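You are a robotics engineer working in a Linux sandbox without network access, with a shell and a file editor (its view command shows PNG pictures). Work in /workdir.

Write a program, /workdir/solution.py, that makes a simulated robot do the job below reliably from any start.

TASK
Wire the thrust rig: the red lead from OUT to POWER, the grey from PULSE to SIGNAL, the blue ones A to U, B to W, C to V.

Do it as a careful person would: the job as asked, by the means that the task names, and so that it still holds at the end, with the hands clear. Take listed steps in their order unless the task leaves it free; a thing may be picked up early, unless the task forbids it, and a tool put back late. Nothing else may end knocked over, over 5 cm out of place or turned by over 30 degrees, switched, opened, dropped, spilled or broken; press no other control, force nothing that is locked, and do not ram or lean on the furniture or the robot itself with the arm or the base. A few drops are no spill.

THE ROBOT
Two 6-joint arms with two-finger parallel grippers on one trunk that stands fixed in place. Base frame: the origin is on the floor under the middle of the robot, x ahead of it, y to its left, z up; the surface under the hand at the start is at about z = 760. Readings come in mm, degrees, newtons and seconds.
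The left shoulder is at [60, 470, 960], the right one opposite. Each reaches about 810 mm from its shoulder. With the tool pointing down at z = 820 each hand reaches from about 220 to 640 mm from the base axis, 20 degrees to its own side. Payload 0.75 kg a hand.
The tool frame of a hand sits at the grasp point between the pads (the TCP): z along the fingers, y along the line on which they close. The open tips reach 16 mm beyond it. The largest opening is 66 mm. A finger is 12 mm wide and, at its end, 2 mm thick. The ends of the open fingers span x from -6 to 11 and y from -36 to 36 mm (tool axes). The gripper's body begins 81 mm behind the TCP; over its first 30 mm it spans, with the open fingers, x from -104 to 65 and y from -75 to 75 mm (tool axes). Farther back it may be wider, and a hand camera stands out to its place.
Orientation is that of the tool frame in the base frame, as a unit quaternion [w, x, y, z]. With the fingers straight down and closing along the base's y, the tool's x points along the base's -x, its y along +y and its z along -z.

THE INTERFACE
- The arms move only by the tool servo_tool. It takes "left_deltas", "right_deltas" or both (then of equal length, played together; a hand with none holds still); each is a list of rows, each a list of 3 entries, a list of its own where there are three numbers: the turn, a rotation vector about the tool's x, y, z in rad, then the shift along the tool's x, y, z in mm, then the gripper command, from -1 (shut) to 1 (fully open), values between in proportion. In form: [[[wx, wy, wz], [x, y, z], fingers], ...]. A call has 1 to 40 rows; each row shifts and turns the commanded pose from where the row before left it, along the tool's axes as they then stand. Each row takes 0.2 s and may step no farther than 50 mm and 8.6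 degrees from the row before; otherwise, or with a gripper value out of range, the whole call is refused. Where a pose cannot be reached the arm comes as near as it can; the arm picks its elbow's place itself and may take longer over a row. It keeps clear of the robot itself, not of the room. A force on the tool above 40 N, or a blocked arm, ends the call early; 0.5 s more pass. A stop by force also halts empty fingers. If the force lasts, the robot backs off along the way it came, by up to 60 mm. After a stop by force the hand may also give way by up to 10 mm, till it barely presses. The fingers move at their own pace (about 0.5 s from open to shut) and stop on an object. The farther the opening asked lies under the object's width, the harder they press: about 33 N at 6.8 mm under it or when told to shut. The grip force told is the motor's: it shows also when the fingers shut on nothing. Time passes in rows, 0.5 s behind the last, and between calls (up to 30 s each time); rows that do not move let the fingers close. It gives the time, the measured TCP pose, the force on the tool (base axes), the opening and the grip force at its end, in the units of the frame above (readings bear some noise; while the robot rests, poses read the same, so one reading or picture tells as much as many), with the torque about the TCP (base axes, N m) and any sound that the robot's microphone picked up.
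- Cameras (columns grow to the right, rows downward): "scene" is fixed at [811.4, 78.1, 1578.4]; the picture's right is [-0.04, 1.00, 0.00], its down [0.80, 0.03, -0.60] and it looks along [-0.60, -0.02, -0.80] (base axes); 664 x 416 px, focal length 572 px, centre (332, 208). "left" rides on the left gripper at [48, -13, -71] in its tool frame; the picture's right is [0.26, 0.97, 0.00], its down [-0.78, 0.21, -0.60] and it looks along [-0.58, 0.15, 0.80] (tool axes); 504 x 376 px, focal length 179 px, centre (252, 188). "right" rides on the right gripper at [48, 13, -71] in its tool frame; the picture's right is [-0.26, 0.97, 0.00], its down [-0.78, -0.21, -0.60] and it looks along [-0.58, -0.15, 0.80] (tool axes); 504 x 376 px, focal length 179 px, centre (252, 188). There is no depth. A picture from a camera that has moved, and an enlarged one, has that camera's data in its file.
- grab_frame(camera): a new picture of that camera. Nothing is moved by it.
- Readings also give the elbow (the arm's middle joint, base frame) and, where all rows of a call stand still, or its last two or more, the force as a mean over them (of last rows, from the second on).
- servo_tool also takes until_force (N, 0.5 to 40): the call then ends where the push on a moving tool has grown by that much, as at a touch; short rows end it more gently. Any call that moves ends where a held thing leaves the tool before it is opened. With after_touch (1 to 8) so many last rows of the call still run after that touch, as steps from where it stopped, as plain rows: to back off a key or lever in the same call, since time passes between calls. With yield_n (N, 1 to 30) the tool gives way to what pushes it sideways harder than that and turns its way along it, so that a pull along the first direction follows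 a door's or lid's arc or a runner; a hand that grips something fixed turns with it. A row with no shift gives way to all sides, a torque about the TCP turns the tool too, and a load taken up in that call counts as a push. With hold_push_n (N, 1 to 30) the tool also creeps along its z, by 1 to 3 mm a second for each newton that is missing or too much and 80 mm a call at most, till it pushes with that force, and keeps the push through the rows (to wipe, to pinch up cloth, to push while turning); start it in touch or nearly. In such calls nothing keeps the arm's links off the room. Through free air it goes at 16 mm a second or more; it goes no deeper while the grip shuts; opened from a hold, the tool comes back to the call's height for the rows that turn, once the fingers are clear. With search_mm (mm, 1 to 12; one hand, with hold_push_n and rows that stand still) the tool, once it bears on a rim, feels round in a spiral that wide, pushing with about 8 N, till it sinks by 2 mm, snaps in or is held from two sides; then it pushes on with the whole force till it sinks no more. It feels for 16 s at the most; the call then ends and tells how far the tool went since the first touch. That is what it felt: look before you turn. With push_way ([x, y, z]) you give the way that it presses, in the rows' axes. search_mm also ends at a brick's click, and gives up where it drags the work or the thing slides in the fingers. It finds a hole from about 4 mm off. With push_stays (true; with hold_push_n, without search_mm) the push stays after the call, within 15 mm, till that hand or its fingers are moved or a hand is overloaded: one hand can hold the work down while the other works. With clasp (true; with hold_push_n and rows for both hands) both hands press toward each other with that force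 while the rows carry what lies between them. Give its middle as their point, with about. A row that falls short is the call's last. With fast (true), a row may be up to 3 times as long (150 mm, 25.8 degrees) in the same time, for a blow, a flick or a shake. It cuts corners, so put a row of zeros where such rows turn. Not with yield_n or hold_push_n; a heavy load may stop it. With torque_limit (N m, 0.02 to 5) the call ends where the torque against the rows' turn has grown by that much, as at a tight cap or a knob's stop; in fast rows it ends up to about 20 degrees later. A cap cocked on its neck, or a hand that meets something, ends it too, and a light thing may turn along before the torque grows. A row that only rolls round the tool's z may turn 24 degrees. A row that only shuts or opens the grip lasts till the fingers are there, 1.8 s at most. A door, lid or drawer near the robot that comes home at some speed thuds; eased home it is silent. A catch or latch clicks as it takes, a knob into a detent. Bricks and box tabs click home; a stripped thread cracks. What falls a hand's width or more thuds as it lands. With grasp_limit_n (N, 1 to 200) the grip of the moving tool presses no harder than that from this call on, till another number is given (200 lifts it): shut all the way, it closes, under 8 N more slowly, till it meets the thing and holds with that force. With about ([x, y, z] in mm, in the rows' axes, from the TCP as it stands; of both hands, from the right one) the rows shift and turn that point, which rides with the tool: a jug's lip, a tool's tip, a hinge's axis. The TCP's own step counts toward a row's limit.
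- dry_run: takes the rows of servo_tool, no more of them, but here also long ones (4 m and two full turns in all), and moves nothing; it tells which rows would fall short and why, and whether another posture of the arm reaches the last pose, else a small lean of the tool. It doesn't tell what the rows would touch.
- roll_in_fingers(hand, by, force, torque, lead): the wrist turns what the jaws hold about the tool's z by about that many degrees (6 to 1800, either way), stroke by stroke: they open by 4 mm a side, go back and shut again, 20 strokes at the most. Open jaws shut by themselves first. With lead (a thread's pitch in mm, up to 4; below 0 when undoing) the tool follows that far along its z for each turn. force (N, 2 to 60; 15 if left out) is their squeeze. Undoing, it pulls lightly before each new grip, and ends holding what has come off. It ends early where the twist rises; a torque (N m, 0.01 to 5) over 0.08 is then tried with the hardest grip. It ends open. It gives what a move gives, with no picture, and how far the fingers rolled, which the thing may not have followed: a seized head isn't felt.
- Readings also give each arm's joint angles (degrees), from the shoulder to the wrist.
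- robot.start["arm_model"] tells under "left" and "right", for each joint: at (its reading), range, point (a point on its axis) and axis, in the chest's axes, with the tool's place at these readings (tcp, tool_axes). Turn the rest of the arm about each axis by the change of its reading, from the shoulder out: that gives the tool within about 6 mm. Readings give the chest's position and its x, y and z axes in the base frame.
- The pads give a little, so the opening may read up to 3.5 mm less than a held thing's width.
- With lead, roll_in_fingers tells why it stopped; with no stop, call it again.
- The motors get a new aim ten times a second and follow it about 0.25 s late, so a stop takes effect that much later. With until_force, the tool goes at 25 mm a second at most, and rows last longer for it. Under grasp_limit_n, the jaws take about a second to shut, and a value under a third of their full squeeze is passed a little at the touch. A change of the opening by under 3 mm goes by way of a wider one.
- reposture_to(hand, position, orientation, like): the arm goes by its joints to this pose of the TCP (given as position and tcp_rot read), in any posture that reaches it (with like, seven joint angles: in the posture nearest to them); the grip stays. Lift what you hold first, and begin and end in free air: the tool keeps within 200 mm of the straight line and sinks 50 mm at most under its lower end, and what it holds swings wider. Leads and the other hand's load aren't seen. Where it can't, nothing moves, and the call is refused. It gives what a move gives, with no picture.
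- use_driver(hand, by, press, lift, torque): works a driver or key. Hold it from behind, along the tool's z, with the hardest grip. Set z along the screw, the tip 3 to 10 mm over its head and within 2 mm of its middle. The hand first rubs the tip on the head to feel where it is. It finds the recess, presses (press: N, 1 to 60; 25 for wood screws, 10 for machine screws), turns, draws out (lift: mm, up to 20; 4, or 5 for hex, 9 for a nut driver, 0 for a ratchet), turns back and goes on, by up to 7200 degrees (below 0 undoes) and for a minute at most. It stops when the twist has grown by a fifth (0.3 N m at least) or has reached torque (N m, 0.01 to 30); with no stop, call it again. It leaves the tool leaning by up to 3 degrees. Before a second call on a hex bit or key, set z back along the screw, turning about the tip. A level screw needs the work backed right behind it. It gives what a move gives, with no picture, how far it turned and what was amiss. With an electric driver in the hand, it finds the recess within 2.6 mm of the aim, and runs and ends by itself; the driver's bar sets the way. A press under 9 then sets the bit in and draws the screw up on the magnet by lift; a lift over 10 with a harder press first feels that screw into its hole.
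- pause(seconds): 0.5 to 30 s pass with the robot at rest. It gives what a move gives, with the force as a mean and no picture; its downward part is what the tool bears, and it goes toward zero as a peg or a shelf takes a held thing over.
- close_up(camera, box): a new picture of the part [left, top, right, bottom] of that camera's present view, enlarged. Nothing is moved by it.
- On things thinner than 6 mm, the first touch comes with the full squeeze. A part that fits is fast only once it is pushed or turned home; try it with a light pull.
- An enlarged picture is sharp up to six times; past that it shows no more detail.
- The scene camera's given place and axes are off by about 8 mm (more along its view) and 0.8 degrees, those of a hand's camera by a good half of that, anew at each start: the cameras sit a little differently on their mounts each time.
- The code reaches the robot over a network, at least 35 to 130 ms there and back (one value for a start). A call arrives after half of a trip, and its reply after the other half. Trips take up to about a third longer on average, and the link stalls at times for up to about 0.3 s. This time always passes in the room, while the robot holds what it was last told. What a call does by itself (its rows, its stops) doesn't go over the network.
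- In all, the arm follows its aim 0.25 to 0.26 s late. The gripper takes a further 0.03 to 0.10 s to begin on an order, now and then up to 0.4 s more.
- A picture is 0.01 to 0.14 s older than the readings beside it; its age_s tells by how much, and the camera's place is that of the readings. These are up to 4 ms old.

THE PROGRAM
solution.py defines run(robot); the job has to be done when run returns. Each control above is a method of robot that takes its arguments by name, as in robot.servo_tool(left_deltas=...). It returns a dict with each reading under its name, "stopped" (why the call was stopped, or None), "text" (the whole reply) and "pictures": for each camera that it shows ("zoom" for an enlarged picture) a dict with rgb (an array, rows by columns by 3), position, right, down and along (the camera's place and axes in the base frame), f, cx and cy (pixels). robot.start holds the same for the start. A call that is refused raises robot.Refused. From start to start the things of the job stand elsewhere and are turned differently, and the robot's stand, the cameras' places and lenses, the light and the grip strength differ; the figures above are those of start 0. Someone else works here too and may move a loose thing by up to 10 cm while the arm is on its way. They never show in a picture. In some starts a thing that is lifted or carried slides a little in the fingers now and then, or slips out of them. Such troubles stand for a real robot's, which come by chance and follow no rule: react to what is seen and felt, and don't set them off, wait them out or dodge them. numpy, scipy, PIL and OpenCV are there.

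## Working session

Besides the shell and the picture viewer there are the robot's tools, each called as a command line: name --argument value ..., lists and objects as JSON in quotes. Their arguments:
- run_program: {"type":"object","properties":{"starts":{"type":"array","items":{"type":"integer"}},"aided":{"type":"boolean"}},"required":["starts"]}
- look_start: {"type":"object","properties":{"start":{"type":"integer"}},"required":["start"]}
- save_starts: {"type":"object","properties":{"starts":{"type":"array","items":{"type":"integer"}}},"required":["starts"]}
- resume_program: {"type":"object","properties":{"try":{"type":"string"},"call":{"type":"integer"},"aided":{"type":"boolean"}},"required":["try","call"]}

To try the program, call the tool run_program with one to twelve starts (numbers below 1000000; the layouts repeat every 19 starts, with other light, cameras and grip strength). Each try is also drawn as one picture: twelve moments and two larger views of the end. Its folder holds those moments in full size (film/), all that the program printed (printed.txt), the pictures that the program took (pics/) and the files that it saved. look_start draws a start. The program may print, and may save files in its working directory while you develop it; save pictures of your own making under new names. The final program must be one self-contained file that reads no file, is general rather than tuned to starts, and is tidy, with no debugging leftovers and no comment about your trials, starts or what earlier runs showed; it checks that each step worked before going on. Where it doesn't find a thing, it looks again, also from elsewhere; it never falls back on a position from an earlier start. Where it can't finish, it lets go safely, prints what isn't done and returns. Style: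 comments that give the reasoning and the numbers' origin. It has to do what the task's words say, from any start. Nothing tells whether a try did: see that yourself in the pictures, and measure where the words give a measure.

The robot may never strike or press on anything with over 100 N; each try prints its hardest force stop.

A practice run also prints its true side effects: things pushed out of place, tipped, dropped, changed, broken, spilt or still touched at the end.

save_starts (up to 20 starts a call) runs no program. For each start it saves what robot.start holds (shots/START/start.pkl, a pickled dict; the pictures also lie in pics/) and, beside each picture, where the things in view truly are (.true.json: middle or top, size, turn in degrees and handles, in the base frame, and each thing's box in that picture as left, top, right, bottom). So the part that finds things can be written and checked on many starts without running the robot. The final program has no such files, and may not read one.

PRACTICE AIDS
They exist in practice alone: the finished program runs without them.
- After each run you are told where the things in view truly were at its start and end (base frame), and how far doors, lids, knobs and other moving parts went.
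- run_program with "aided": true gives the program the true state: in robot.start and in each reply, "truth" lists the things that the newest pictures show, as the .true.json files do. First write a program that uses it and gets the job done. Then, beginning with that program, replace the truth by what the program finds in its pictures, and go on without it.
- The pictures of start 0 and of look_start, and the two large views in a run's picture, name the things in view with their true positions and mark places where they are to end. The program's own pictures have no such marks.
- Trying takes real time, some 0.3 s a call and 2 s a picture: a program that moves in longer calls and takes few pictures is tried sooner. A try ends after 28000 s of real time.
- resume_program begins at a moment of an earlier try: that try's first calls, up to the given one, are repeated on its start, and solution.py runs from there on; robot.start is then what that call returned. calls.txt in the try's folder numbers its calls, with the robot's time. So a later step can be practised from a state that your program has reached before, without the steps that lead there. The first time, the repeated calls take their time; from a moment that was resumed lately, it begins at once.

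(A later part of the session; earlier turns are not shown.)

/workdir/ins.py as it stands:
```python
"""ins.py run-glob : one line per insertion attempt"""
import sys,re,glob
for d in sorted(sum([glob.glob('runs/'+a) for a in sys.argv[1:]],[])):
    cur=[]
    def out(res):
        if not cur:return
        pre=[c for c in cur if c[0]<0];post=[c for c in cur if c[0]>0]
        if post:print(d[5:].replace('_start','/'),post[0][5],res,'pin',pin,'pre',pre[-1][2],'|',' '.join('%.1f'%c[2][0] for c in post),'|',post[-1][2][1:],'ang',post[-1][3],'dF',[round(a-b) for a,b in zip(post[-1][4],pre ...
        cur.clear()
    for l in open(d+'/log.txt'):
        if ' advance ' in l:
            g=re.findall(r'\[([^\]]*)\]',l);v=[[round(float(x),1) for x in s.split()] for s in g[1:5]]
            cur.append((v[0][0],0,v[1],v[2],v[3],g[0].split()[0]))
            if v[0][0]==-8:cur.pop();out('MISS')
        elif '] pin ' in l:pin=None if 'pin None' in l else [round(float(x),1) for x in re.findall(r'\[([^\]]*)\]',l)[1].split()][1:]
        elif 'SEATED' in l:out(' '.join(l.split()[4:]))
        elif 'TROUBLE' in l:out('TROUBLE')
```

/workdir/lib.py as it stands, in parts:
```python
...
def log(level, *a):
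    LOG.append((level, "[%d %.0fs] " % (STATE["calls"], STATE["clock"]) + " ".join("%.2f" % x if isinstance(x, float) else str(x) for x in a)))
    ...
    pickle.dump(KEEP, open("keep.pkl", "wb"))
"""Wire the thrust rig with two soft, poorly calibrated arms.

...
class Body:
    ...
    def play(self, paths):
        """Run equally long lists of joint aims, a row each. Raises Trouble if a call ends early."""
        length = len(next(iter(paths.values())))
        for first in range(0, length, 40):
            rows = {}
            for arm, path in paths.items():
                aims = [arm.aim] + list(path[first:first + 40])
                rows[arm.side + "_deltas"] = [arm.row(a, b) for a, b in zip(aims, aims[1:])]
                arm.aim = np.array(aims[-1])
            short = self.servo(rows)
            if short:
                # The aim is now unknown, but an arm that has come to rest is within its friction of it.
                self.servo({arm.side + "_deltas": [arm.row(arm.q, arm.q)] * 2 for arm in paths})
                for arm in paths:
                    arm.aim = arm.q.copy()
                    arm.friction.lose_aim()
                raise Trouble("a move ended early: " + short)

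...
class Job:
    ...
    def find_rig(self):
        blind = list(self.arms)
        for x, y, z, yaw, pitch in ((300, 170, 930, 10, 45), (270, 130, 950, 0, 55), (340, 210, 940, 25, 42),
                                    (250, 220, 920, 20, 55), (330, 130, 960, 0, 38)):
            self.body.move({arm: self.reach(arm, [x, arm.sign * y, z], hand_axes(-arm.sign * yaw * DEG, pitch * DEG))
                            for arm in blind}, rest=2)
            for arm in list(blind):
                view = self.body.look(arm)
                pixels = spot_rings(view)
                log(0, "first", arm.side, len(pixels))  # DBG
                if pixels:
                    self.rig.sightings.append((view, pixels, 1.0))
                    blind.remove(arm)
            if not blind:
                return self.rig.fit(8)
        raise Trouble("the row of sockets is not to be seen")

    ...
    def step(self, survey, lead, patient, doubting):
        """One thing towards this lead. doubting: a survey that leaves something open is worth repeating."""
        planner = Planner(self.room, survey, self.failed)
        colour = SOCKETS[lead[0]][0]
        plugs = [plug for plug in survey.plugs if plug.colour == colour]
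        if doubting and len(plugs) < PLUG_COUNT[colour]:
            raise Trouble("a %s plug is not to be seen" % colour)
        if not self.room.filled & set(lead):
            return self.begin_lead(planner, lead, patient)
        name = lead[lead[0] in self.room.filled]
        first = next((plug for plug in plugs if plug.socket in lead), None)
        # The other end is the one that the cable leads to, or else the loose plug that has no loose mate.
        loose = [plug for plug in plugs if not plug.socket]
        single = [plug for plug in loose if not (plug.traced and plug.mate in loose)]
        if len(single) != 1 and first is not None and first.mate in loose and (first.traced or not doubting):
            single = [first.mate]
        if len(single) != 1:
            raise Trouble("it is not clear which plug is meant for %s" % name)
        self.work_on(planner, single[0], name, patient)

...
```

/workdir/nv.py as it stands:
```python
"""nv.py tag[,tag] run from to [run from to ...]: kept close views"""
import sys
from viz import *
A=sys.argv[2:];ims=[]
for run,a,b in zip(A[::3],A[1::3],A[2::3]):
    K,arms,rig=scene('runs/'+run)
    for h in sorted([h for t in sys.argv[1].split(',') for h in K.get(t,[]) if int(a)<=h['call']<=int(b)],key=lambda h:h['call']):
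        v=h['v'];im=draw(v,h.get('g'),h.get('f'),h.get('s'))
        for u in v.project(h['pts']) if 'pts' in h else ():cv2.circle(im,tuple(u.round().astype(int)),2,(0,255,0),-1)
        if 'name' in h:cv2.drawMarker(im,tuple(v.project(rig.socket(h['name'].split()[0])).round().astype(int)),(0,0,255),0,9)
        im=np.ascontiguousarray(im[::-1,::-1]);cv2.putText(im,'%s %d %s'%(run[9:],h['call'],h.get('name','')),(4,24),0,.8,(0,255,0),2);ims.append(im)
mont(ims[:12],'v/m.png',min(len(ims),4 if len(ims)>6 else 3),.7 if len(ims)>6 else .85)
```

run_program --starts '[27,28,29,30,31,32,33,34,35,36]'

```text
start 27: the program ran to its end; ended at 1165 s after 881 calls; force stops 2, the hardest at 40 N; side effects: none; picture: runs/017_start27/film.png
truly, at the start (base frame, mm): red rig lead middle [443.0, 115.0, 762.0]; red rig plug middle [393.0, 199.0, 766.0], turned 141.0 degrees; red rig plug middle [427.0, 221.0, 766.0], turned 115.0 degrees; grey rig lead middle [343.0, 193.0, 762.0]; grey rig plug middle [324.0, 298.0, 766.0], turned 74.0 degrees; grey rig plug middle [364.0, 298.0, 766.0], turned 101.0 degrees; blue rig lead middle [412.0, -117.0, 768.0]; blue rig plug middle [391.0, -49.0, 766.0], turned 28.0 degrees; blue rig plug middle [429.0, -37.0, 766.0], turned -46.0 degrees; blue rig lead middle [398.0, -252.0, 762.0]; blue rig plug middle [400.0, -147.0, 766.0], turned 89.0 degrees; blue rig plug middle [439.0, -155.0, 766.0], turned 72.0 degrees; blue rig lead middle [389.0, -320.0, 763.0]; blue rig plug middle [284.0, -279.0, 766.0], turned 165.0 degrees; blue rig plug middle [368.0, -206.0, 767.0], turned -66.0 degrees; transmitter bind button middle [674.0, 107.0, 802.0], slid to -0.0 (shut 0.0, open 2.0)
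truly, at the end (base frame, mm): red rig lead middle [370.0, 161.0, 779.0]; red rig plug middle [461.0, 235.0, 796.0], turned -172.0 degrees; red rig plug middle [461.0, 74.0, 797.0], turned -152.0 degrees; grey rig lead middle [363.0, 88.0, 778.0]; grey rig plug middle [463.0, 145.0, 796.0], turned -46.0 degrees; grey rig plug middle [464.0, 32.0, 796.0], turned 103.0 degrees; blue rig lead middle [382.0, -80.0, 780.0]; blue rig plug middle [463.0, -10.0, 796.0], turned -176.0 degrees; blue rig plug middle [463.0, -161.0, 796.0], turned 94.0 degrees; blue rig lead middle [375.0, -149.0, 778.0]; blue rig plug middle [463.0, -52.0, 796.0], turned -174.0 degrees; blue rig plug middle [463.0, -249.0, 796.0], turned 78.0 degrees; blue rig lead middle [363.0, -147.0, 779.0]; blue rig plug middle [462.0, -94.0, 796.0], turned 162.0 degrees; blue rig plug middle [463.0, -205.0, 796.0], turned -176.0 degrees; motor arm middle [383.0, -554.0, 754.0], turned 2.0 degrees
truly, parts that move: transmitter bind button slides from 0 (shut) to 2 (open) mm: -0 at the start, -0 to -0 on the way, -0 at the end; fourth motor turns from 0 (shut) to 360 (open) degrees: 0 at the start, 0 to 0 on the way, 0 at the end
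All five leads are wired.

start 28: the program ran to its end; ended at 1079 s after 940 calls; force stops 1, the hardest at 40 N; side effects: none; picture: runs/017_start28/film.png
truly, at the start (base frame, mm): red rig lead middle [441.0, 85.0, 762.0]; red rig plug middle [388.0, 168.0, 766.0], turned 143.0 degrees; red rig plug middle [421.0, 190.0, 766.0], turned 118.0 degrees; grey rig lead middle [295.0, 105.0, 762.0]; grey rig plug middle [304.0, 211.0, 766.0], turned 56.0 degrees; grey rig plug middle [343.0, 200.0, 766.0], turned 84.0 degrees; blue rig lead middle [406.0, -37.0, 762.0]; blue rig plug middle [362.0, 58.0, 766.0], turned 88.0 degrees; blue rig plug middle [401.0, 68.0, 766.0], turned 116.0 degrees; blue rig lead middle [402.0, -259.0, 762.0]; blue rig plug middle [390.0, -154.0, 766.0], turned 70.0 degrees; blue rig plug middle [430.0, -157.0, 766.0], turned 98.0 degrees; blue rig lead middle [294.0, -312.0, 762.0]; blue rig plug middle [323.0, -211.0, 766.0], turned 32.0 degrees; blue rig plug middle [359.0, -229.0, 766.0], turned 47.0 degrees; sponge middle [625.0, -25.0, 769.0]
truly, at the end (base frame, mm): red rig lead middle [369.0, 149.0, 778.0]; red rig plug middle [460.0, 234.0, 795.0], turned -16.0 degrees; red rig plug middle [461.0, 74.0, 796.0], turned -136.0 degrees; grey rig lead middle [363.0, 88.0, 779.0]; grey rig plug middle [463.0, 145.0, 796.0], turned 107.0 degrees; grey rig plug middle [464.0, 32.0, 796.0], turned 121.0 degrees; blue rig lead middle [367.0, -84.0, 778.0]; blue rig plug middle [463.0, -10.0, 796.0], turned -31.0 degrees; blue rig plug middle [462.0, -161.0, 796.0], turned 101.0 degrees; blue rig lead middle [374.0, -150.0, 782.0]; blue rig plug middle [462.0, -52.0, 796.0], turned -148.0 degrees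; blue rig plug middle [462.0, -249.0, 796.0], turned -154.0 degrees; blue rig lead middle [266.0, -165.0, 598.0]; blue rig plug middle [263.0, -160.0, 778.0], turned -56.0 degrees; motor arm middle [383.0, -554.0, 754.0], turned 2.0 degrees; motor arm middle [387.0, -613.0, 754.0], turned -3.0 degrees
truly, parts that move: fourth motor turns from 0 (shut) to 360 (open) degrees: 0 at the start, 0 to 0 on the way, 0 at the end; transmitter bind button slides from 0 (shut) to 2 (open) mm: -0 at the start, -0 to -0 on the way, -0 at the end
Not wired: C to V. Last trouble: no loose lead for C and V is to be seen.

start 29: the program ran to its end; ended at 893 s after 701 calls; force stops 0; side effects: none; picture: runs/017_start29/film.png
truly, at the start (base frame, mm): red rig lead middle [332.0, 237.0, 762.0]; red rig plug middle [335.0, 341.0, 766.0], turned 79.0 degrees; red rig plug middle [374.0, 332.0, 766.0], turned -23.0 degrees; grey rig lead middle [343.0, 313.0, 768.0]; grey rig plug middle [270.0, 389.0, 766.0], turned 154.0 degrees; grey rig plug middle [307.0, 405.0, 766.0], turned -7.0 degrees; blue rig lead middle [347.0, 35.0, 762.0]; blue rig plug middle [337.0, 140.0, 766.0], turned 67.0 degrees; blue rig plug middle [377.0, 136.0, 766.0], turned 99.0 degrees; blue rig lead middle [300.0, -114.0, 762.0]; blue rig plug middle [259.0, -17.0, 766.0], turned 87.0 degrees; blue rig plug middle [298.0, -9.0, 766.0], turned 113.0 degrees; blue rig lead middle [293.0, -183.0, 763.0]; blue rig plug middle [251.0, -86.0, 766.0], turned 32.0 degrees; blue rig plug middle [290.0, -77.0, 766.0], turned -54.0 degrees; sponge middle [575.0, 25.0, 769.0]
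truly, at the end (base frame, mm): red rig lead middle [319.0, 204.0, 780.0]; red rig plug middle [411.0, 285.0, 796.0], turned -147.0 degrees; red rig plug middle [411.0, 124.0, 797.0], turned 168.0 degrees; grey rig lead middle [317.0, 125.0, 780.0]; grey rig plug middle [414.0, 195.0, 796.0], turned 165.0 degrees; grey rig plug middle [414.0, 82.0, 796.0], turned 28.0 degrees; blue rig lead middle [322.0, -53.0, 777.0]; blue rig plug middle [413.0, 40.0, 796.0], turned -96.0 degrees; blue rig plug middle [412.0, -111.0, 796.0], turned 36.0 degrees; blue rig lead middle [327.0, -89.0, 780.0]; blue rig plug middle [412.0, -2.0, 796.0], turned 156.0 degrees; blue rig plug middle [413.0, -198.0, 796.0], turned 96.0 degrees; blue rig lead middle [313.0, -98.0, 779.0]; blue rig plug middle [412.0, -44.0, 796.0], turned 180.0 degrees; blue rig plug middle [412.0, -155.0, 796.0], turned 142.0 degrees; motor arm middle [333.0, -504.0, 754.0], turned 2.0 degrees
truly, parts that move: transmitter bind button slides from 0 (shut) to 2 (open) mm: -0 at the start, -0 to -0 on the way, -0 at the end; fourth motor turns from 0 (shut) to 360 (open) degrees: 0 at the start, 0 to 0 on the way, 0 at the end
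All five leads are wired.

start 30: the program ran to its end; ended at 1003 s after 766 calls; force stops 2, the hardest at 40 N; side effects: none; picture: runs/017_start30/film.png
truly, at the start (base frame, mm): red rig lead middle [440.0, 274.0, 762.0]; red rig plug middle [407.0, 369.0, 766.0], turned -92.0 degrees; red rig plug middle [442.0, 380.0, 766.0], turned 91.0 degrees; grey rig lead middle [369.0, 254.0, 762.0]; grey rig plug middle [323.0, 358.0, 766.0], turned 102.0 degrees; grey rig plug middle [370.0, 354.0, 766.0], turned -161.0 degrees; blue rig lead middle [386.0, 50.0, 762.0]; blue rig plug middle [324.0, 135.0, 766.0], turned 98.0 degrees; blue rig plug middle [360.0, 152.0, 766.0], turned 130.0 degrees; blue rig lead middle [312.0, -79.0, 762.0]; blue rig plug middle [321.0, 26.0, 766.0], turned 58.0 degrees; blue rig plug middle [359.0, 16.0, 766.0], turned 87.0 degrees; blue rig lead middle [348.0, -170.0, 763.0]; blue rig plug middle [324.0, -67.0, 767.0], turned -88.0 degrees; blue rig plug middle [364.0, -66.0, 766.0], turned 121.0 degrees; sponge middle [625.0, 75.0, 769.0]
truly, at the end (base frame, mm): red rig lead middle [368.0, 254.0, 780.0]; red rig plug middle [460.0, 335.0, 796.0], turned -143.0 degrees; red rig plug middle [461.0, 174.0, 797.0], turned -174.0 degrees; grey rig lead middle [363.0, 188.0, 779.0]; grey rig plug middle [464.0, 245.0, 796.0], turned 109.0 degrees; grey rig plug middle [463.0, 132.0, 796.0], turned 164.0 degrees; blue rig lead middle [367.0, 14.0, 778.0]; blue rig plug middle [462.0, 90.0, 796.0], turned 130.0 degrees; blue rig plug middle [462.0, -61.0, 796.0], turned -85.0 degrees; blue rig lead middle [363.0, -50.0, 779.0]; blue rig plug middle [463.0, 6.0, 796.0], turned -33.0 degrees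; blue rig plug middle [462.0, -105.0, 796.0], turned -96.0 degrees; blue rig lead middle [374.0, -49.0, 779.0]; blue rig plug middle [461.0, 48.0, 796.0], turned 91.0 degrees; blue rig plug middle [462.0, -149.0, 796.0], turned 94.0 degrees; motor arm middle [383.0, -454.0, 754.0], turned 2.0 degrees
truly, parts that move: transmitter bind button slides from 0 (shut) to 2 (open) mm: -0 at the start, -0 to -0 on the way, -0 at the end; fourth motor turns from 0 (shut) to 360 (open) degrees: 0 at the start, 0 to 0 on the way, 0 at the end
All five leads are wired.

start 31: the program ran to its end; ended at 1269 s after 1025 calls; force stops 0; side effects: none; picture: runs/017_start31/film.png
truly, at the start (base frame, mm): red rig lead middle [367.0, 163.0, 762.0]; red rig plug middle [390.0, 265.0, 766.0], turned 86.0 degrees; red rig plug middle [426.0, 249.0, 766.0], turned 54.0 degrees; grey rig lead middle [246.0, 69.0, 762.0]; grey rig plug middle [249.0, 175.0, 766.0], turned 61.0 degrees; grey rig plug middle [289.0, 166.0, 766.0], turned 89.0 degrees; blue rig lead middle [314.0, -167.0, 762.0]; blue rig plug middle [350.0, -68.0, 766.0], turned 44.0 degrees; blue rig plug middle [384.0, -88.0, 766.0], turned 72.0 degrees; blue rig lead middle [387.0, -327.0, 762.0]; blue rig plug middle [346.0, -230.0, 766.0], turned 99.0 degrees; blue rig plug middle [385.0, -221.0, 766.0], turned 106.0 degrees; blue rig lead middle [304.0, -301.0, 762.0]; blue rig plug middle [256.0, -207.0, 766.0], turned 91.0 degrees; blue rig plug middle [295.0, -196.0, 766.0], turned 118.0 degrees; steel washer middle [605.0, -484.0, 775.0], turned -90.0 degrees
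truly, at the end (base frame, mm): red rig lead middle [318.0, 53.0, 779.0]; red rig plug middle [411.0, 135.0, 796.0], turned -174.0 degrees; red rig plug middle [411.0, -26.0, 796.0], turned -144.0 degrees; grey rig lead middle [313.0, -13.0, 778.0]; grey rig plug middle [413.0, 45.0, 796.0], turned 28.0 degrees; grey rig plug middle [414.0, -68.0, 796.0], turned -90.0 degrees; blue rig lead middle [317.0, -182.0, 778.0]; blue rig plug middle [413.0, -110.0, 796.0], turned 89.0 degrees; blue rig plug middle [412.0, -261.0, 796.0], turned 105.0 degrees; blue rig lead middle [324.0, -249.0, 781.0]; blue rig plug middle [412.0, -152.0, 796.0], turned -128.0 degrees; blue rig plug middle [412.0, -349.0, 796.0], turned -134.0 degrees; blue rig lead middle [262.0, -197.0, 743.0]; blue rig plug middle [412.0, -194.0, 796.0], turned -91.0 degrees; yellow fuse middle [291.0, 652.0, 776.0], turned -85.0 degrees; round buzzer middle [363.0, 646.0, 775.0], turned -95.0 degrees
truly, parts that move: transmitter bind button slides from 0 (shut) to 2 (open) mm: -0 at the start, -0 to -0 on the way, -0 at the end; fourth motor turns from 0 (shut) to 360 (open) degrees: 0 at the start, 0 to 0 on the way, 0 at the end
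Not wired: C to V. Last trouble: the blue plug is not where it was.

start 32: the program ran to its end; ended at 1138 s after 899 calls; force stops 4, the hardest at 40 N; side effects: none; picture: runs/017_start32/film.png
truly, at the start (base frame, mm): red rig lead middle [410.0, 221.0, 763.0]; red rig plug middle [409.0, 292.0, 766.0], turned 121.0 degrees; red rig plug middle [443.0, 313.0, 766.0], turned 68.0 degrees; grey rig lead middle [308.0, 81.0, 762.0]; grey rig plug middle [263.0, 174.0, 766.0], turned 112.0 degrees; grey rig plug middle [300.0, 189.0, 766.0], turned 114.0 degrees; blue rig lead middle [386.0, -80.0, 762.0]; blue rig plug middle [337.0, 12.0, 766.0], turned 113.0 degrees; blue rig plug middle [375.0, 26.0, 766.0], turned 112.0 degrees; blue rig lead middle [324.0, -203.0, 767.0]; blue rig plug middle [273.0, -110.0, 766.0], turned 113.0 degrees; blue rig plug middle [312.0, -105.0, 766.0], turned 27.0 degrees; blue rig lead middle [269.0, -283.0, 762.0]; blue rig plug middle [287.0, -179.0, 766.0], turned 57.0 degrees; blue rig plug middle [325.0, -193.0, 766.0], turned 14.0 degrees; transmitter bind button middle [624.0, 57.0, 802.0], slid to -0.0 (shut 0.0, open 2.0)
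truly, at the end (base frame, mm): red rig lead middle [390.0, 139.0, 779.0]; red rig plug middle [410.0, 25.0, 796.0], turned 99.0 degrees; red rig plug middle [411.0, 185.0, 797.0], turned -176.0 degrees; grey rig lead middle [314.0, 45.0, 779.0]; grey rig plug middle [414.0, 95.0, 796.0], turned 77.0 degrees; grey rig plug middle [413.0, -18.0, 796.0], turned -137.0 degrees; blue rig lead middle [317.0, -132.0, 779.0]; blue rig plug middle [412.0, -60.0, 796.0], turned 112.0 degrees; blue rig plug middle [412.0, -211.0, 796.0], turned -108.0 degrees; blue rig lead middle [326.0, -206.0, 781.0]; blue rig plug middle [412.0, -102.0, 796.0], turned 85.0 degrees; blue rig plug middle [412.0, -299.0, 796.0], turned -91.0 degrees; blue rig lead middle [314.0, -192.0, 779.0]; blue rig plug middle [413.0, -144.0, 796.0], turned -9.0 degrees; blue rig plug middle [413.0, -255.0, 796.0], turned 117.0 degrees; motor arm middle [333.0, -604.0, 754.0], turned 2.0 degrees
truly, parts that move: transmitter bind button slides from 0 (shut) to 2 (open) mm: -0 at the start, -0 to -0 on the way, -0 at the end; fourth motor turns from 0 (shut) to 360 (open) degrees: 0 at the start, 0 to 0 on the way, 0 at the end
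All five leads are wired.

start 33: the program ran to its end; ended at 1401 s after 1236 calls; force stops 5, the hardest at 40 N; side effects: tr plug4a on the floor; tr plug4b on the floor; picture: runs/017_start33/film.png
truly, at the start (base frame, mm): red rig lead middle [542.0, 258.0, 811.0]; red rig plug middle [498.0, 307.0, 766.0], turned 86.0 degrees; red rig plug middle [535.0, 322.0, 766.0], turned 155.0 degrees; grey rig lead middle [421.0, 173.0, 762.0]; grey rig plug middle [356.0, 257.0, 766.0], turned 102.0 degrees; grey rig plug middle [392.0, 275.0, 766.0], turned 129.0 degrees; blue rig lead middle [448.0, -101.0, 762.0]; blue rig plug middle [389.0, -26.0, 766.0], turned 162.0 degrees; blue rig plug middle [425.0, -9.0, 766.0], turned 75.0 degrees; blue rig lead middle [474.0, -254.0, 762.0]; blue rig plug middle [444.0, -152.0, 766.0], turned 74.0 degrees; blue rig plug middle [484.0, -149.0, 766.0], turned 134.0 degrees; blue rig lead middle [343.0, -237.0, 762.0]; blue rig plug middle [367.0, -134.0, 766.0], turned 35.0 degrees; blue rig plug middle [404.0, -151.0, 766.0], turned 56.0 degrees; sponge middle [675.0, -25.0, 769.0]
truly, at the end (base frame, mm): red rig lead middle [492.0, 183.0, 814.0]; red rig plug middle [511.0, 235.0, 796.0], turned -89.0 degrees; red rig plug middle [511.0, 74.0, 796.0], turned -92.0 degrees; grey rig lead middle [413.0, 88.0, 778.0]; grey rig plug middle [514.0, 145.0, 796.0], turned -111.0 degrees; grey rig plug middle [514.0, 32.0, 796.0], turned -85.0 degrees; blue rig lead middle [422.0, -87.0, 776.0]; blue rig plug middle [512.0, -10.0, 796.0], turned 94.0 degrees; blue rig plug middle [512.0, -161.0, 796.0], turned -85.0 degrees; blue rig lead middle [424.0, -151.0, 779.0]; blue rig plug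 middle [513.0, -52.0, 796.0], turned -167.0 degrees; blue rig plug middle [512.0, -249.0, 796.0], turned 116.0 degrees; blue rig lead middle [383.0, -55.0, 18.0]; blue rig plug middle [486.0, -47.0, 6.0], turned -80.0 degrees; blue rig plug middle [473.0, -4.0, 7.0], turned -67.0 degrees; motor arm middle [433.0, -554.0, 754.0], turned 2.0 degrees
truly, parts that move: transmitter bind button slides from 0 (shut) to 2 (open) mm: -0 at the start, -0 to -0 on the way, -0 at the end; fourth motor turns from 0 (shut) to 360 (open) degrees: 0 at the start, 0 to 0 on the way, 0 at the end
Not wired: C to V. Last trouble: no loose lead for C and V is to be seen.

start 34: the program ran to its end; ended at 1515 s after 1287 calls; force stops 0; side effects: none; picture: runs/017_start34/film.png
truly, at the start (base frame, mm): red rig lead middle [398.0, 187.0, 763.0]; red rig plug middle [413.0, 260.0, 767.0], turned -77.0 degrees; grey rig lead middle [280.0, 78.0, 762.0]; grey rig plug middle [260.0, 174.0, 766.0], turned 88.0 degrees; grey rig plug middle [300.0, 170.0, 766.0], turned 41.0 degrees; blue rig lead middle [239.0, -71.0, 762.0]; blue rig plug middle [281.0, 26.0, 766.0], turned 55.0 degrees; blue rig plug middle [314.0, 4.0, 766.0], turned -5.0 degrees; blue rig lead middle [389.0, -296.0, 762.0]; blue rig plug middle [347.0, -201.0, 766.0], turned 103.0 degrees; blue rig plug middle [385.0, -190.0, 766.0], turned 108.0 degrees; blue rig lead middle [276.0, -278.0, 762.0]; blue rig plug middle [250.0, -176.0, 766.0], turned 78.0 degrees; blue rig plug middle [290.0, -174.0, 766.0], turned 105.0 degrees; transmitter bind button middle [624.0, 57.0, 802.0], slid to -0.0 (shut 0.0, open 2.0); sponge middle [575.0, -75.0, 769.0]
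truly, at the end (base frame, mm): red rig lead middle [336.0, 122.0, 779.0]; red rig plug middle [411.0, 185.0, 796.0], turned -102.0 degrees; red rig plug middle [411.0, 24.0, 796.0], turned -153.0 degrees; grey rig lead middle [319.0, 32.0, 777.0]; grey rig plug middle [413.0, 95.0, 796.0], turned 103.0 degrees; grey rig plug middle [414.0, -18.0, 796.0], turned -101.0 degrees; blue rig lead middle [316.0, -136.0, 777.0]; blue rig plug middle [412.0, -60.0, 796.0], turned -75.0 degrees; blue rig plug middle [412.0, -211.0, 796.0], turned 44.0 degrees; blue rig lead middle [313.0, -196.0, 779.0]; blue rig plug middle [413.0, -144.0, 796.0], turned 97.0 degrees; blue rig plug middle [413.0, -255.0, 796.0], turned 150.0 degrees; blue rig lead middle [324.0, -201.0, 780.0]; blue rig plug middle [412.0, -102.0, 796.0], turned -119.0 degrees; blue rig plug middle [413.0, -299.0, 796.0], turned 87.0 degrees; motor arm middle [333.0, -604.0, 754.0], turned 2.0 degrees
truly, parts that move: transmitter bind button slides from 0 (shut) to 2 (open) mm: -0 at the start, -0 to -0 on the way, -0 at the end; fourth motor turns from 0 (shut) to 360 (open) degrees: 0 at the start, 0 to 0 on the way, 0 at the end
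All five leads are wired.

start 35: the program ran to its end; ended at 1141 s after 937 calls; force stops 3, the hardest at 40 N; side effects: none; picture: runs/017_start35/film.png
truly, at the start (base frame, mm): red rig lead middle [398.0, 153.0, 762.0]; red rig plug middle [400.0, 257.0, 766.0], turned 97.0 degrees; red rig plug middle [439.0, 248.0, 766.0], turned 66.0 degrees; grey rig lead middle [330.0, 133.0, 762.0]; grey rig plug middle [317.0, 239.0, 766.0], turned 83.0 degrees; grey rig plug middle [357.0, 237.0, 766.0], turned 90.0 degrees; blue rig lead middle [377.0, -41.0, 762.0]; blue rig plug middle [349.0, 62.0, 766.0], turned 109.0 degrees; blue rig plug middle [389.0, 62.0, 766.0], turned 92.0 degrees; blue rig lead middle [450.0, -235.0, 762.0]; blue rig plug middle [390.0, -149.0, 766.0], turned 112.0 degrees; blue rig plug middle [426.0, -131.0, 766.0], turned 118.0 degrees; blue rig lead middle [331.0, -109.0, 762.0]; blue rig plug middle [306.0, -7.0, 766.0], turned 77.0 degrees; blue rig plug middle [346.0, -5.0, 766.0], turned 74.0 degrees; sponge middle [625.0, 25.0, 769.0]
truly, at the end (base frame, mm): red rig lead middle [369.0, 204.0, 780.0]; red rig plug middle [461.0, 285.0, 797.0], turned 170.0 degrees; red rig plug middle [461.0, 124.0, 797.0], turned 168.0 degrees; grey rig lead middle [363.0, 139.0, 779.0]; grey rig plug middle [464.0, 195.0, 796.0], turned 111.0 degrees; grey rig plug middle [464.0, 82.0, 796.0], turned 18.0 degrees; blue rig lead middle [367.0, -39.0, 779.0]; blue rig plug middle [463.0, 40.0, 796.0], turned 104.0 degrees; blue rig plug middle [463.0, -111.0, 796.0], turned -173.0 degrees; blue rig lead middle [374.0, -99.0, 781.0]; blue rig plug middle [463.0, -2.0, 796.0], turned 92.0 degrees; blue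 rig plug middle [463.0, -199.0, 796.0], turned 109.0 degrees; blue rig lead middle [365.0, -92.0, 782.0]; blue rig plug middle [463.0, -44.0, 796.0], turned 90.0 degrees; blue rig plug middle [463.0, -155.0, 796.0], turned -130.0 degrees; motor arm middle [383.0, -504.0, 754.0], turned 2.0 degrees
truly, parts that move: red arming switch turns from -22 (shut) to 22 (open) degrees: -22 at the start, -22 to -22 on the way, -22 at the end; transmitter bind button slides from 0 (shut) to 2 (open) mm: -0 at the start, -0 to -0 on the way, -0 at the end
All five leads are wired.

start 36: the program ran to its end; ended at 1079 s after 864 calls; force stops 0; side effects: none; picture: runs/017_start36/film.png
truly, at the start (base frame, mm): red rig lead middle [454.0, 233.0, 763.0]; red rig plug middle [456.0, 312.0, 767.0], turned -72.0 degrees; red rig plug middle [494.0, 324.0, 766.0], turned -2.0 degrees; grey rig lead middle [322.0, 227.0, 762.0]; grey rig plug middle [303.0, 331.0, 766.0], turned 74.0 degrees; grey rig plug middle [343.0, 331.0, 766.0], turned 102.0 degrees; blue rig lead middle [379.0, -120.0, 762.0]; blue rig plug middle [398.0, -30.0, 766.0], turned 113.0 degrees; blue rig plug middle [438.0, -31.0, 766.0], turned 71.0 degrees; blue rig lead middle [442.0, -231.0, 762.0]; blue rig plug middle [395.0, -143.0, 766.0], turned 139.0 degrees; blue rig plug middle [430.0, -124.0, 766.0], turned 133.0 degrees; blue rig lead middle [333.0, -290.0, 762.0]; blue rig plug middle [302.0, -189.0, 766.0], turned 79.0 degrees; blue rig plug middle [342.0, -185.0, 766.0], turned 104.0 degrees; sponge middle [625.0, -25.0, 769.0]
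truly, at the end (base frame, mm): red rig lead middle [383.0, 157.0, 778.0]; red rig plug middle [461.0, 234.0, 796.0], turned -35.0 degrees; red rig plug middle [461.0, 74.0, 796.0], turned 167.0 degrees; grey rig lead middle [363.0, 88.0, 778.0]; grey rig plug middle [464.0, 145.0, 796.0], turned 104.0 degrees; grey rig plug middle [464.0, 32.0, 796.0], turned 29.0 degrees; blue rig lead middle [371.0, -74.0, 777.0]; blue rig plug middle [463.0, -10.0, 796.0], turned 88.0 degrees; blue rig plug middle [463.0, -161.0, 796.0], turned -16.0 degrees; blue rig lead middle [374.0, -152.0, 778.0]; blue rig plug middle [462.0, -52.0, 796.0], turned -81.0 degrees; blue rig plug middle [463.0, -249.0, 796.0], turned 92.0 degrees; blue rig lead middle [364.0, -150.0, 779.0]; blue rig plug middle [462.0, -94.0, 796.0], turned -124.0 degrees; blue rig plug middle [463.0, -205.0, 796.0], turned 166.0 degrees; motor arm middle [383.0, -554.0, 754.0], turned 2.0 degrees
truly, parts that move: transmitter bind button slides from 0 (shut) to 2 (open) mm: -0 at the start, -0 to -0 on the way, -0 at the end; fourth motor turns from 0 (shut) to 360 (open) degrees: 0 at the start, 0 to 0 on the way, 0 at the end
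All five leads are wired.
```

```bash
cd /workdir && mkdir -p bak && cp -r src bak/src_017; cat > lg.py <<'EOF'
"""lg.py run-glob : terse event log"""
import sys,re,glob
for d in sorted(sum([glob.glob('runs/'+a) for a in sys.argv[1:]],[])):
    o=[]
    for l in open(d+'/log.txt'):
        m=re.match(r'0 \[(\d+) (\d+)s\] (.*)',l)
        if not m:continue
        c,t,s=m.groups();w=s.split()
        xy=lambda:'(%d,%d)'%tuple(float(x) for x in re.search(r'\[([^\]]*)\]',s).group(1).split()[:2])
        cost=lambda:('' if float(w[w.index('cost')+1])<0.9 else 'c%.0f'%float(w[w.index('cost')+1]))
        if w[0] in('TOW','LAY','HAUL'):o.append('%s:%s-%s%s'%(c,w[0].lower(),w[1],cost()))
        elif w[0]=='PLUG':o.append('%s:%s%s%s'%(c,w[1],xy(),cost()))
        elif w[0]=='SEATED':o[-1]+='+'+('' if w[2]=='0' else 'try'+w[2])
        elif w[0]=='HARD':o.append('%s:HARD-%s%s%s'%(c,w[1],xy(),'/'.join('%.0f'%float(x) for x in s.split(']')[1].split()[:3])))
        elif w[0]=='TROUBLE':
            x=s[8:].replace('a move ended early: ','').replace('the force on the tool passed its limit','FORCE').replace('is not to be seen','unseen').replace('it is not clear which plug is meant for','unclear').replace('stopped in ','')[:44]
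            x=re.sub(r' at 40.*','',x)
            if o and o[-1].rstrip('*').endswith(x+'>'):o[-1]+='*'
            else:o.append('<%s %s>'%(c,x))
        elif w[0] in('SURVEY','DUE','calibrated','first','width','cable'):pass
        elif w[0]=='real':o.append('END %ss real %d'%(t,float(w[1])))
        else:o.append('{%s %s}'%(c,s[:60]))
    print(d[5:],' '.join(o),'\n')
EOF
python3 lg.py '017*'
```

```text
017_start27 82:lay-PULSE 119:tow-OUT 155:tow-B 191:tow-C 227:OUT(-93,168)+ 270:POWER(-52,168)+ 313:SIGNAL(-161,339)+try2 380:HARD-PULSE(-90,254)5/3/3 380:PULSE(-90,254)c5+ 423:tow-C 454:U(-39,-32)c3+ 498:A(-87,-48) <519 row 10 (right hand): FORCE> 549:A(-21,-3)c3+ 593:B(-87,-227)+ <637 a blue plug unseen> 662:W(-23,-205)+ <706 a blue plug unseen> 731:HARD-V(-214,-304)inf/inf/3 761:C(-155,-177)+ 806:HARD-V(-83,-160)10/10/7 836:V(-121,-237)+ END 1165s real 2789 

017_start28 82:tow-C 118:tow-B 154:tow-A 190:lay-PULSE 227:tow-OUT 263:OUT(-98,139)+ 306:POWER(-57,148)+ 349:SIGNAL(-160,338)+try2 418:HARD-PULSE(-89,252)5/3/3 451:PULSE(-114,210)c4+ 496:A(-141,-49)+ 540:U(-57,-67)c1+ 584:B(-92,-227)c1 <659 row 8 (right hand): FORCE> 688:W(-54,-195)+ <731 a blue plug unseen> 756:B(-66,-24)c2+ <799 a blue plug unseen> <824 no loose lead for C and V is to be seen>**** {919 GIVEN UP [('C', 'V')]} END 1079s real 2808 

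017_start29 82:tow-C 118:tow-B 154:tow-A 190:lay-PULSE 227:tow-OUT 263:OUT(-105,188)+ 306:POWER(-38,193)+ 349:SIGNAL(-159,354)+ 392:PULSE(-105,241)c2+ 436:A(-146,-47)+ 480:U(-64,-73)+ 523:B(-94,-243)+ 568:HARD-W(-49,-137)8/8/11 568:W(-49,-137)c8+ 611:C(-169,-287)+ 656:V(-78,-258)+ END 893s real 2049 

017_start30 82:lay-PULSE 119:tow-B 155:tow-Cc2 191:tow-A 227:tow-OUT 263:OUT(-105,182)+ 306:POWER(-47,174)+ 349:SIGNAL(-147,337)+ 392:PULSE(-92,250)c3+ 436:U(-77,-48)+ 479:A(-135,-36)+ 524:B(-137,-292)c2+ 569:W(-25,-201)+ 613:C(-200,-266) <647 row 11 (right hand): FORCE> 677:V(-130,-186)c1+ 720:C(-14,-84)+ END 1003s real 2285 

017_start31 82:lay-PULSE 119:tow-C 155:tow-OUT 191:tow-B 227:OUT(-115,185)+ 270:POWER(-49,178)+ 313:SIGNAL(-149,335)+ 358:PULSE(-92,255)c2+try2 426:lay-Ac2 458:tow-A 489:A(-123,-99)+ 533:U(-24,-29)c3+ <577 a blue plug unseen> 602:tow-B 633:B(-101,-250)+ <676 a blue plug unseen> 701:W(-23,-187)c3+ <745 a blue plug unseen> 770:tow-C <801 a blue plug unseen> 826:C(-98,-303)+try1 <880 a blue plug unseen> <905 unclear V> 930:V(-18,-58)c3 <932 the blue plug is not where it was> <952 unclear V>* 1002:V(-18,-58) <1004 the blue plug is not where it was> {1004 GIVEN UP [('C', 'V')]} END 1269s real 3169 

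017_start32 82:tow-C 118:tow-B 154:tow-A 190:lay-PULSE 227:tow-OUT 263:tow-OUT 299:POWER(-103,75)+ 342:HARD-OUT(-23,80)inf/inf/4 372:OUT(-53,195)+ 416:SIGNAL(-163,341) <437 row 11 (left hand): FORCE> 467:PULSE(-90,261)+ 511:SIGNAL(-20,40) <558 row 10 (left hand): FORCE> 588:SIGNAL(-22,40)+ 632:A(-139,-51)+ 675:U(-66,-70)+ 719:B(-93,-246)c3+ 764:HARD-W(-32,-189)5/6/7 764:W(-32,-189)c5+ 809:C(-188,-287)+ 854:HARD-V(-77,-207)8/9/7 854:V(-77,-207)c8+ END 1138s real 2928 

017_start33 <82 a red plug unseen> 107:lay-PULSE 144:tow-B 180:tow-C <216 a red plug unseen> 241:tow-A 277:HARD-OUT(-20,313)42/8/inf 315:HARD-OUT(-67,249)4/1/3 353:tow-OUTc2 389:HARD-POWER(-135,124)19/2/3 427:lay-OUT <438 the left arm does not reach [435.  12. 826.]> 463:POWER(-94,108)+ 507:OUT(-89,112)+try1 563:SIGNAL(-162,342)+ 608:PULSE(-92,252)+try1 664:A(-144,-74) <685 row 10 (right hand): FORCE> 715:U(-79,-68)+ 759:A(-59,-14) <780 row 10 (right hand): FORCE> 810:A(-21,6)c2+try1 866:B(-89,-225) <887 row 8 (right hand): FORCE> 916:lay-Cc1 <924 row 18 (right hand): the held thing left the> 952:lay-C <961 the fingers closed to 0.0 mm, which is not o> 981:W(-115,-165)c2+ <1026 a blue plug unseen> 1051:B(-93,-50)+ <1095 a blue plug unseen> <1120 no loose lead for C and V is to be seen>**** {1215 GIVEN UP [('C', 'V')]} END 1401s real 3633 

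017_start34 82:tow-C 118:tow-B 154:tow-A 190:lay-PULSE 227:tow-OUT 263:OUT(-126,155)c1+ 306:POWER(-64,183)+ 350:SIGNAL(-140,372)+ 394:PULSE(-118,246)c3+ 437:U(-93,-42)+ 481:A(-149,-33)+try3 562:B(-78,-222) <649 the plug does not go into B> 678:tow-C <709 a blue plug unseen> 734:B(-116,-112) <820 the plug does not go into B> 849:tow-C <880 a blue plug unseen> 905:lay-B 937:W(-41,-235)c3+ 980:B(-128,-171)c2 <1067 the plug does not go into B> 1096:B(-85,-42)+ 1140:C(-161,-249)c1+try1 1195:V(-90,-294)+try4 END 1515s real 4044 

017_start35 82:tow-C 118:tow-B 154:lay-PULSE 191:tow-A 227:POWER(-31,203)c2+ 271:OUT(-79,205)+ 314:SIGNAL(-159,341)+ 358:PULSE(-93,256)c1+ 401:A(-143,-52) <422 row 10 (left hand): FORCE> 452:A(-22,0)+ 497:U(-49,-70)+ 542:B(-86,-225)+ <586 a blue plug unseen> 611:W(-25,-202)c1+ <654 a blue plug unseen> 679:tow-C <710 a blue plug unseen> 735:HARD-C(-214,-334)inf/inf/4 765:C(-126,-241)+ 810:V(-52,-208)c2 <864 row 9 (right hand): FORCE> 893:V(-66,-195)c3+ END 1141s real 2816 

017_start36 82:lay-PULSE 119:tow-C 155:tow-OUT 191:tow-B 227:OUT(-100,166)+ 270:POWER(-66,179)+ 313:SIGNAL(-164,341)+ 357:HARD-PULSE(-88,259)7/3/3 390:PULSE(-99,219)c3+ 434:U(-31,-26)c2+ 477:A(-86,-36)+ 521:B(-86,-227)+ <565 a blue plug unseen> 590:W(-25,-203)+ <633 a blue plug unseen> 658:C(-212,-263)+try1 714:HARD-V(-69,-120)19/8/3 {744 LOST W} 744:W(-179,-285)+ 789:HARD-V(-118,-193)5/5/2 819:V(-141,-208)c2+ END 1079s real 2671 
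```

```bash
cd /workdir && python3 ins.py '017*' | tr -d , > /tmp/ins.txt; grep -c . /tmp/ins.txt; grep -E "MISS|TROUBLE" /tmp/ins.txt | cut -c5-170
```

```text
156
27 331 MISS pin [0.6 -0.4] pre [-1.5 -1.2 -0.1] | 0.3 | [-2.1 -0.2] ang [0.2 0.6 -0.8] dF [-9 9 2]
27 342 MISS pin [0.5 -0.8] pre [-0.9 2.6 -0.9] | 0.4 0.3 | [-1.4 -3.0] ang [1.1 1.2 0.0] dF [-9 6 1]
27 516 TROUBLE pin None pre [-1.4 0.3 -0.6] | 2.9 6.9 | [0.0 0.4] ang [-0.1 0.9 0.2] dF [-5 -7 3]
28 367 MISS pin [0.0 -0.8] pre [-2.1 0.3 0.4] | 2.0 2.8 | [-2.0 -1.2] ang [-0.3 1.5 -0.1] dF [-14 10 4]
28 379 MISS pin [0.0 -0.6] pre [-3.2 -0.7 0.3] | 2.6 3.0 | [-1.0 -3.0] ang [0.6 0.9 0.5] dF [-18 14 3]
28 602 MISS pin None pre [-1.4 -0.7 -0.3] | 0.6 0.6 | [1.8 -0.6] ang [-0.4 0.9 0.4] dF [-1 0 5]
28 614 MISS pin [0.0 2.4] pre [-0.6 0.5 0.8] | -0.4 | [1.0 1.0] ang [-0.5 1.0 0.4] dF [2 4 3]
28 625 MISS pin [-0.3 1.2] pre [-2.0 -0.8 -0.1] | -2.0 | [0.9 -0.3] ang [-1.0 1.4 0.3] dF [-29 -26 3]
28 636 MISS pin None pre [-1.8 -1.7 -0.5] | -1.6 | [-0.8 0.1] ang [-1.0 1.2 0.2] dF [-5 -3 2]
28 647 MISS pin None pre [-2.2 0.2 -1.3] | -2.0 | [1.7 -0.7] ang [-0.8 1.5 0.1] dF [-7 -4 3]
30 631 MISS pin [-0.0 0.2] pre [-1.1 0.1 -0.1] | 0.8 0.7 | [1.8 -0.4] ang [-0.5 0.7 0.1] dF [7 13 5]
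30 643 TROUBLE pin [-0.8 0.9] pre [-2.4 -1.2 -0.5] | 1.7 4.7 5.8 | [1.1 0.2] ang [-0.7 0.9 -0.7] dF [-16 -17 3]
31 376 MISS pin [0.3 1.6] pre [-1.3 0.1 -0.5] | 1.8 2.7 2.9 | [-1.6 -2.4] ang [0.6 1.2 0.6] dF [-10 3 4]
31 389 MISS pin [0.3 2.0] pre [-1.0 -1.3 0.4] | 2.2 3.1 | [-1.7 -1.0] ang [0.6 1.0 0.5] dF [-13 8 6]
31 844 MISS pin [-0.5 -1.2] pre [-1.9 -1.2 -1.7] | -0.2 | [-0.9 -3.6] ang [-0.9 0.9 0.6] dF [-13 -8 1]
32 434 TROUBLE pin None pre [-1.3 0.5 -0.5] | 2.2 7.0 | [-0.5 -1.3] ang [0.2 0.5 0.2] dF [-8 8 2]
32 530 MISS pin [0.3 0.0] pre [-1.1 -0.8 -0.0] | 0.7 1.0 | [-1.2 -0.1] ang [0.4 1.3 -0.2] dF [-6 4 4]
32 542 MISS pin [0.5 -0.4] pre [-1.5 0.6 -0.2] | 0.6 1.1 | [-0.6 -0.1] ang [0.4 1.0 0.2] dF [-7 4 4]
32 554 TROUBLE pin [0.5 -0.8] pre [-1.5 0.9 0.2] | 1.2 4.0 6.9 | [-0.4 0.6] ang [0.8 0.9 0.7] dF [-11 12 2]
33 525 MISS pin [2.7 2.0] pre [-0.2 -1.0 0.2] | 0.9 1.0 | [-1.2 -2.6] ang [-1.0 1.6 0.7] dF [0 -4 6]
33 626 MISS pin None pre [-1.3 -1.4 0.2] | 0.9 1.2 | [-1.0 -1.0] ang [-0.8 1.1 0.1] dF [-12 4 5]
33 682 TROUBLE pin [-0.1 -0.8] pre [-1.3 0.3 -0.5] | 2.9 6.8 | [-0.0 -0.4] ang [0.2 0.2 -1.1] dF [-29 -29 8]
33 777 TROUBLE pin [0.1 -1.2] pre [-1.8 1.5 1.3] | 2.7 6.9 | [0.2 -1.2] ang [-0.0 0.6 0.1] dF [-17 -17 1]
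33 828 MISS pin None pre [-1.4 -0.8 -1.8] | 1.6 2.2 2.4 | [1.9 -2.0] ang [-0.8 1.9 -0.1] dF [1 8 7]
33 884 TROUBLE pin [0.3 -0.4] pre [-1.3 -0.8 -0.5] | 3.4 7.0 | [0.1 -0.4] ang [-1.0 0.5 0.0] dF [-6 -5 2]
34 499 MISS pin [-3.0 2.7] pre [-0.9 -0.3 -0.0] | 0.1 | [1.4 -1.9] ang [-0.9 0.5 1.4] dF [-6 -4 0]
34 510 MISS pin None pre [-1.2 -0.7 -0.2] | 2.8 3.2 | [1.3 -0.9] ang [-0.6 0.6 -0.4] dF [-9 -6 2]
34 522 MISS pin [-0.9 0.8] pre [-1.7 -0.6 -0.3] | 2.9 3.3 | [0.4 -0.5] ang [-0.7 0.8 -0.1] dF [-6 -2 4]
34 580 MISS pin [-0.2 3.0] pre [-0.3 0.4 -0.8] | 0.6 0.6 | [2.1 -1.7] ang [-1.1 1.4 1.1] dF [-6 -2 0]
34 592 MISS pin [0.2 2.6] pre [-1.1 0.1 0.3] | -0.1 | [0.9 -1.0] ang [-0.5 0.5 0.5] dF [-2 -1 1]
34 603 MISS pin [-0.9 1.8] pre [-0.7 0.4 -0.4] | -0.5 | [1.8 -1.5] ang [-0.7 0.8 0.8] dF [-1 2 3]
34 614 MISS pin [-0.7 1.6] pre [-2.1 -0.2 -0.1] | -0.8 | [1.9 -1.8] ang [-0.4 0.8 0.7] dF [-6 -2 -1]
34 625 MISS pin [-0.1 2.0] pre [-1.5 -0.1 -0.2] | -0.9 | [0.9 -1.6] ang [-0.8 0.7 0.3] dF [-6 -4 0]
34 636 MISS pin [-0.6 1.2] pre [-1.9 -0.3 0.0] | -1.4 | [1.5 -1.7] ang [-0.7 0.4 0.3] dF [-1 4 2]
34 647 MISS pin [-0.1 3.0] pre [-1.1 1.2 0.8] | -0.5 | [1.9 -0.7] ang [-0.6 0.6 0.5] dF [-3 2 2]
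34 752 MISS pin [-0.3 2.6] pre [-1.7 -0.2 -0.5] | -0.1 | [1.7 -0.9] ang [-0.8 0.9 1.2] dF [-5 -3 1]
34 763 MISS pin [-0.1 3.0] pre [-1.4 -0.1 0.0] | -0.5 | [1.3 -2.2] ang [-0.7 1.0 0.8] dF [-8 -4 2]
34 774 MISS pin [-0.6 2.4] pre [-2.0 -1.3 -0.3] | -0.3 | [1.4 -2.6] ang [-0.7 0.9 1.0] dF [-7 -4 0]
34 785 MISS pin [-0.1 3.0] pre [-1.0 -0.1 -0.6] | -0.7 | [0.9 -1.7] ang [-0.5 0.8 0.2] dF [4 8 2]
34 796 MISS pin [-0.6 3.0] pre [-0.7 0.5 0.9] | -0.2 | [1.8 -1.1] ang [-0.6 0.7 0.5] dF [-7 -4 -1]
34 807 MISS pin [-0.4 2.4] pre [-1.5 -0.7 -0.1] | -1.1 | [0.8 -1.7] ang [-1.1 0.9 0.9] dF [-6 -2 2]
34 818 MISS pin [-0.6 2.4] pre [-1.2 0.6 -0.4] | -0.9 | [1.1 -0.5] ang [-0.9 0.9 1.6] dF [-4 -2 0]
34 998 MISS pin [-0.8 3.0] pre [-1.6 0.3 -0.2] | 0.3 0.7 | [2.2 -3.1] ang [-0.5 1.0 0.2] dF [-9 -4 0]
34 1010 MISS pin [0.2 2.2] pre [-2.0 -0.3 -0.1] | -0.0 | [0.6 -1.9] ang [-0.4 0.6 0.2] dF [-8 -5 0]
34 1021 MISS pin [0.0 3.0] pre [-0.9 1.3 0.1] | -0.7 | [2.5 -1.9] ang [-0.7 1.2 1.2] dF [-5 -1 -1]
34 1032 MISS pin [-0.1 1.8] pre [-1.7 -0.4 -0.5] | -1.3 | [2.0 -3.0] ang [-1.1 0.9 0.8] dF [-5 -2 1]
34 1043 MISS pin [-0.7 1.6] pre [-2.3 -0.7 -0.7] | -1.9 | [0.6 -1.7] ang [-1.0 1.2 1.0] dF [-3 0 0]
34 1054 MISS pin [-0.6 1.8] pre [-2.7 -0.3 0.2] | -2.4 | [0.8 -1.7] ang [-0.6 0.8 0.6] dF [-6 -2 0]
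34 1065 MISS pin [-1.8 3.0] pre [-2.9 -0.1 -0.7] | -2.8 | [1.2 -1.3] ang [-0.5 1.2 0.7] dF [-2 1 1]
34 1158 MISS pin [-0.9 2.6] pre [0.1 1.2 0.3] | 1.4 1.4 | [2.4 -1.1] ang [0.9 0.8 0.0] dF [-8 -4 2]
34 1213 MISS pin [-0.6 2.4] pre [-1.7 -0.4 -0.3] | 1.8 2.2 | [1.4 -4.6] ang [-0.6 1.1 0.1] dF [-11 0 2]
34 1225 MISS pin [0.3 3.0] pre [-0.5 -0.8 0.1] | 1.1 1.3 | [0.6 -2.8] ang [-0.5 1.7 -0.2] dF [-10 -3 3]
34 1237 MISS pin [0.3 2.8] pre [-1.1 -0.9 -0.2] | 0.5 0.6 | [0.3 -2.8] ang [-1.0 1.6 0.7] dF [-19 -6 15]
34 1249 MISS pin [-0.6 2.6] pre [-1.5 0.5 0.9] | -0.1 | [0.8 -1.7] ang [-0.9 0.9 1.0] dF [-2 2 5]
35 419 TROUBLE pin [0.2 -1.0] pre [-1.7 0.4 -0.1] | 3.0 6.5 | [-1.0 -0.4] ang [0.4 0.7 0.0] dF [-14 14 1]
35 828 MISS pin [-0.9 1.4] pre [-1.5 0.3 -0.3] | -0.5 | [1.1 -2.3] ang [-0.9 1.1 0.2] dF [-7 -4 2]
35 839 MISS pin [-0.9 1.2] pre [-1.3 -0.9 -0.3] | -0.3 | [0.5 -2.0] ang [-1.0 0.9 0.8] dF [-6 -2 2]
35 850 MISS pin [-1.5 2.8] pre [-0.8 0.6 0.6] | -0.3 | [2.2 -1.6] ang [-0.7 0.7 1.0] dF [-5 -2 3]
35 861 TROUBLE pin [-0.4 3.0] pre [-0.9 0.5 -0.2] | 2.1 4.7 | [0.5 -0.1] ang [-0.8 1.1 0.0] dF [-5 0 8]
36 676 MISS pin None pre [-1.7 0.0 -0.4] | 1.1 1.1 | [1.3 -2.2] ang [-0.6 1.3 0.3] dF [-3 3 1]
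```

```bash
cd /workdir && python3 nv.py held,near 017_start27 505 520 017_start35 408 422 017_start34 570 600
```

```text
(no output)
```

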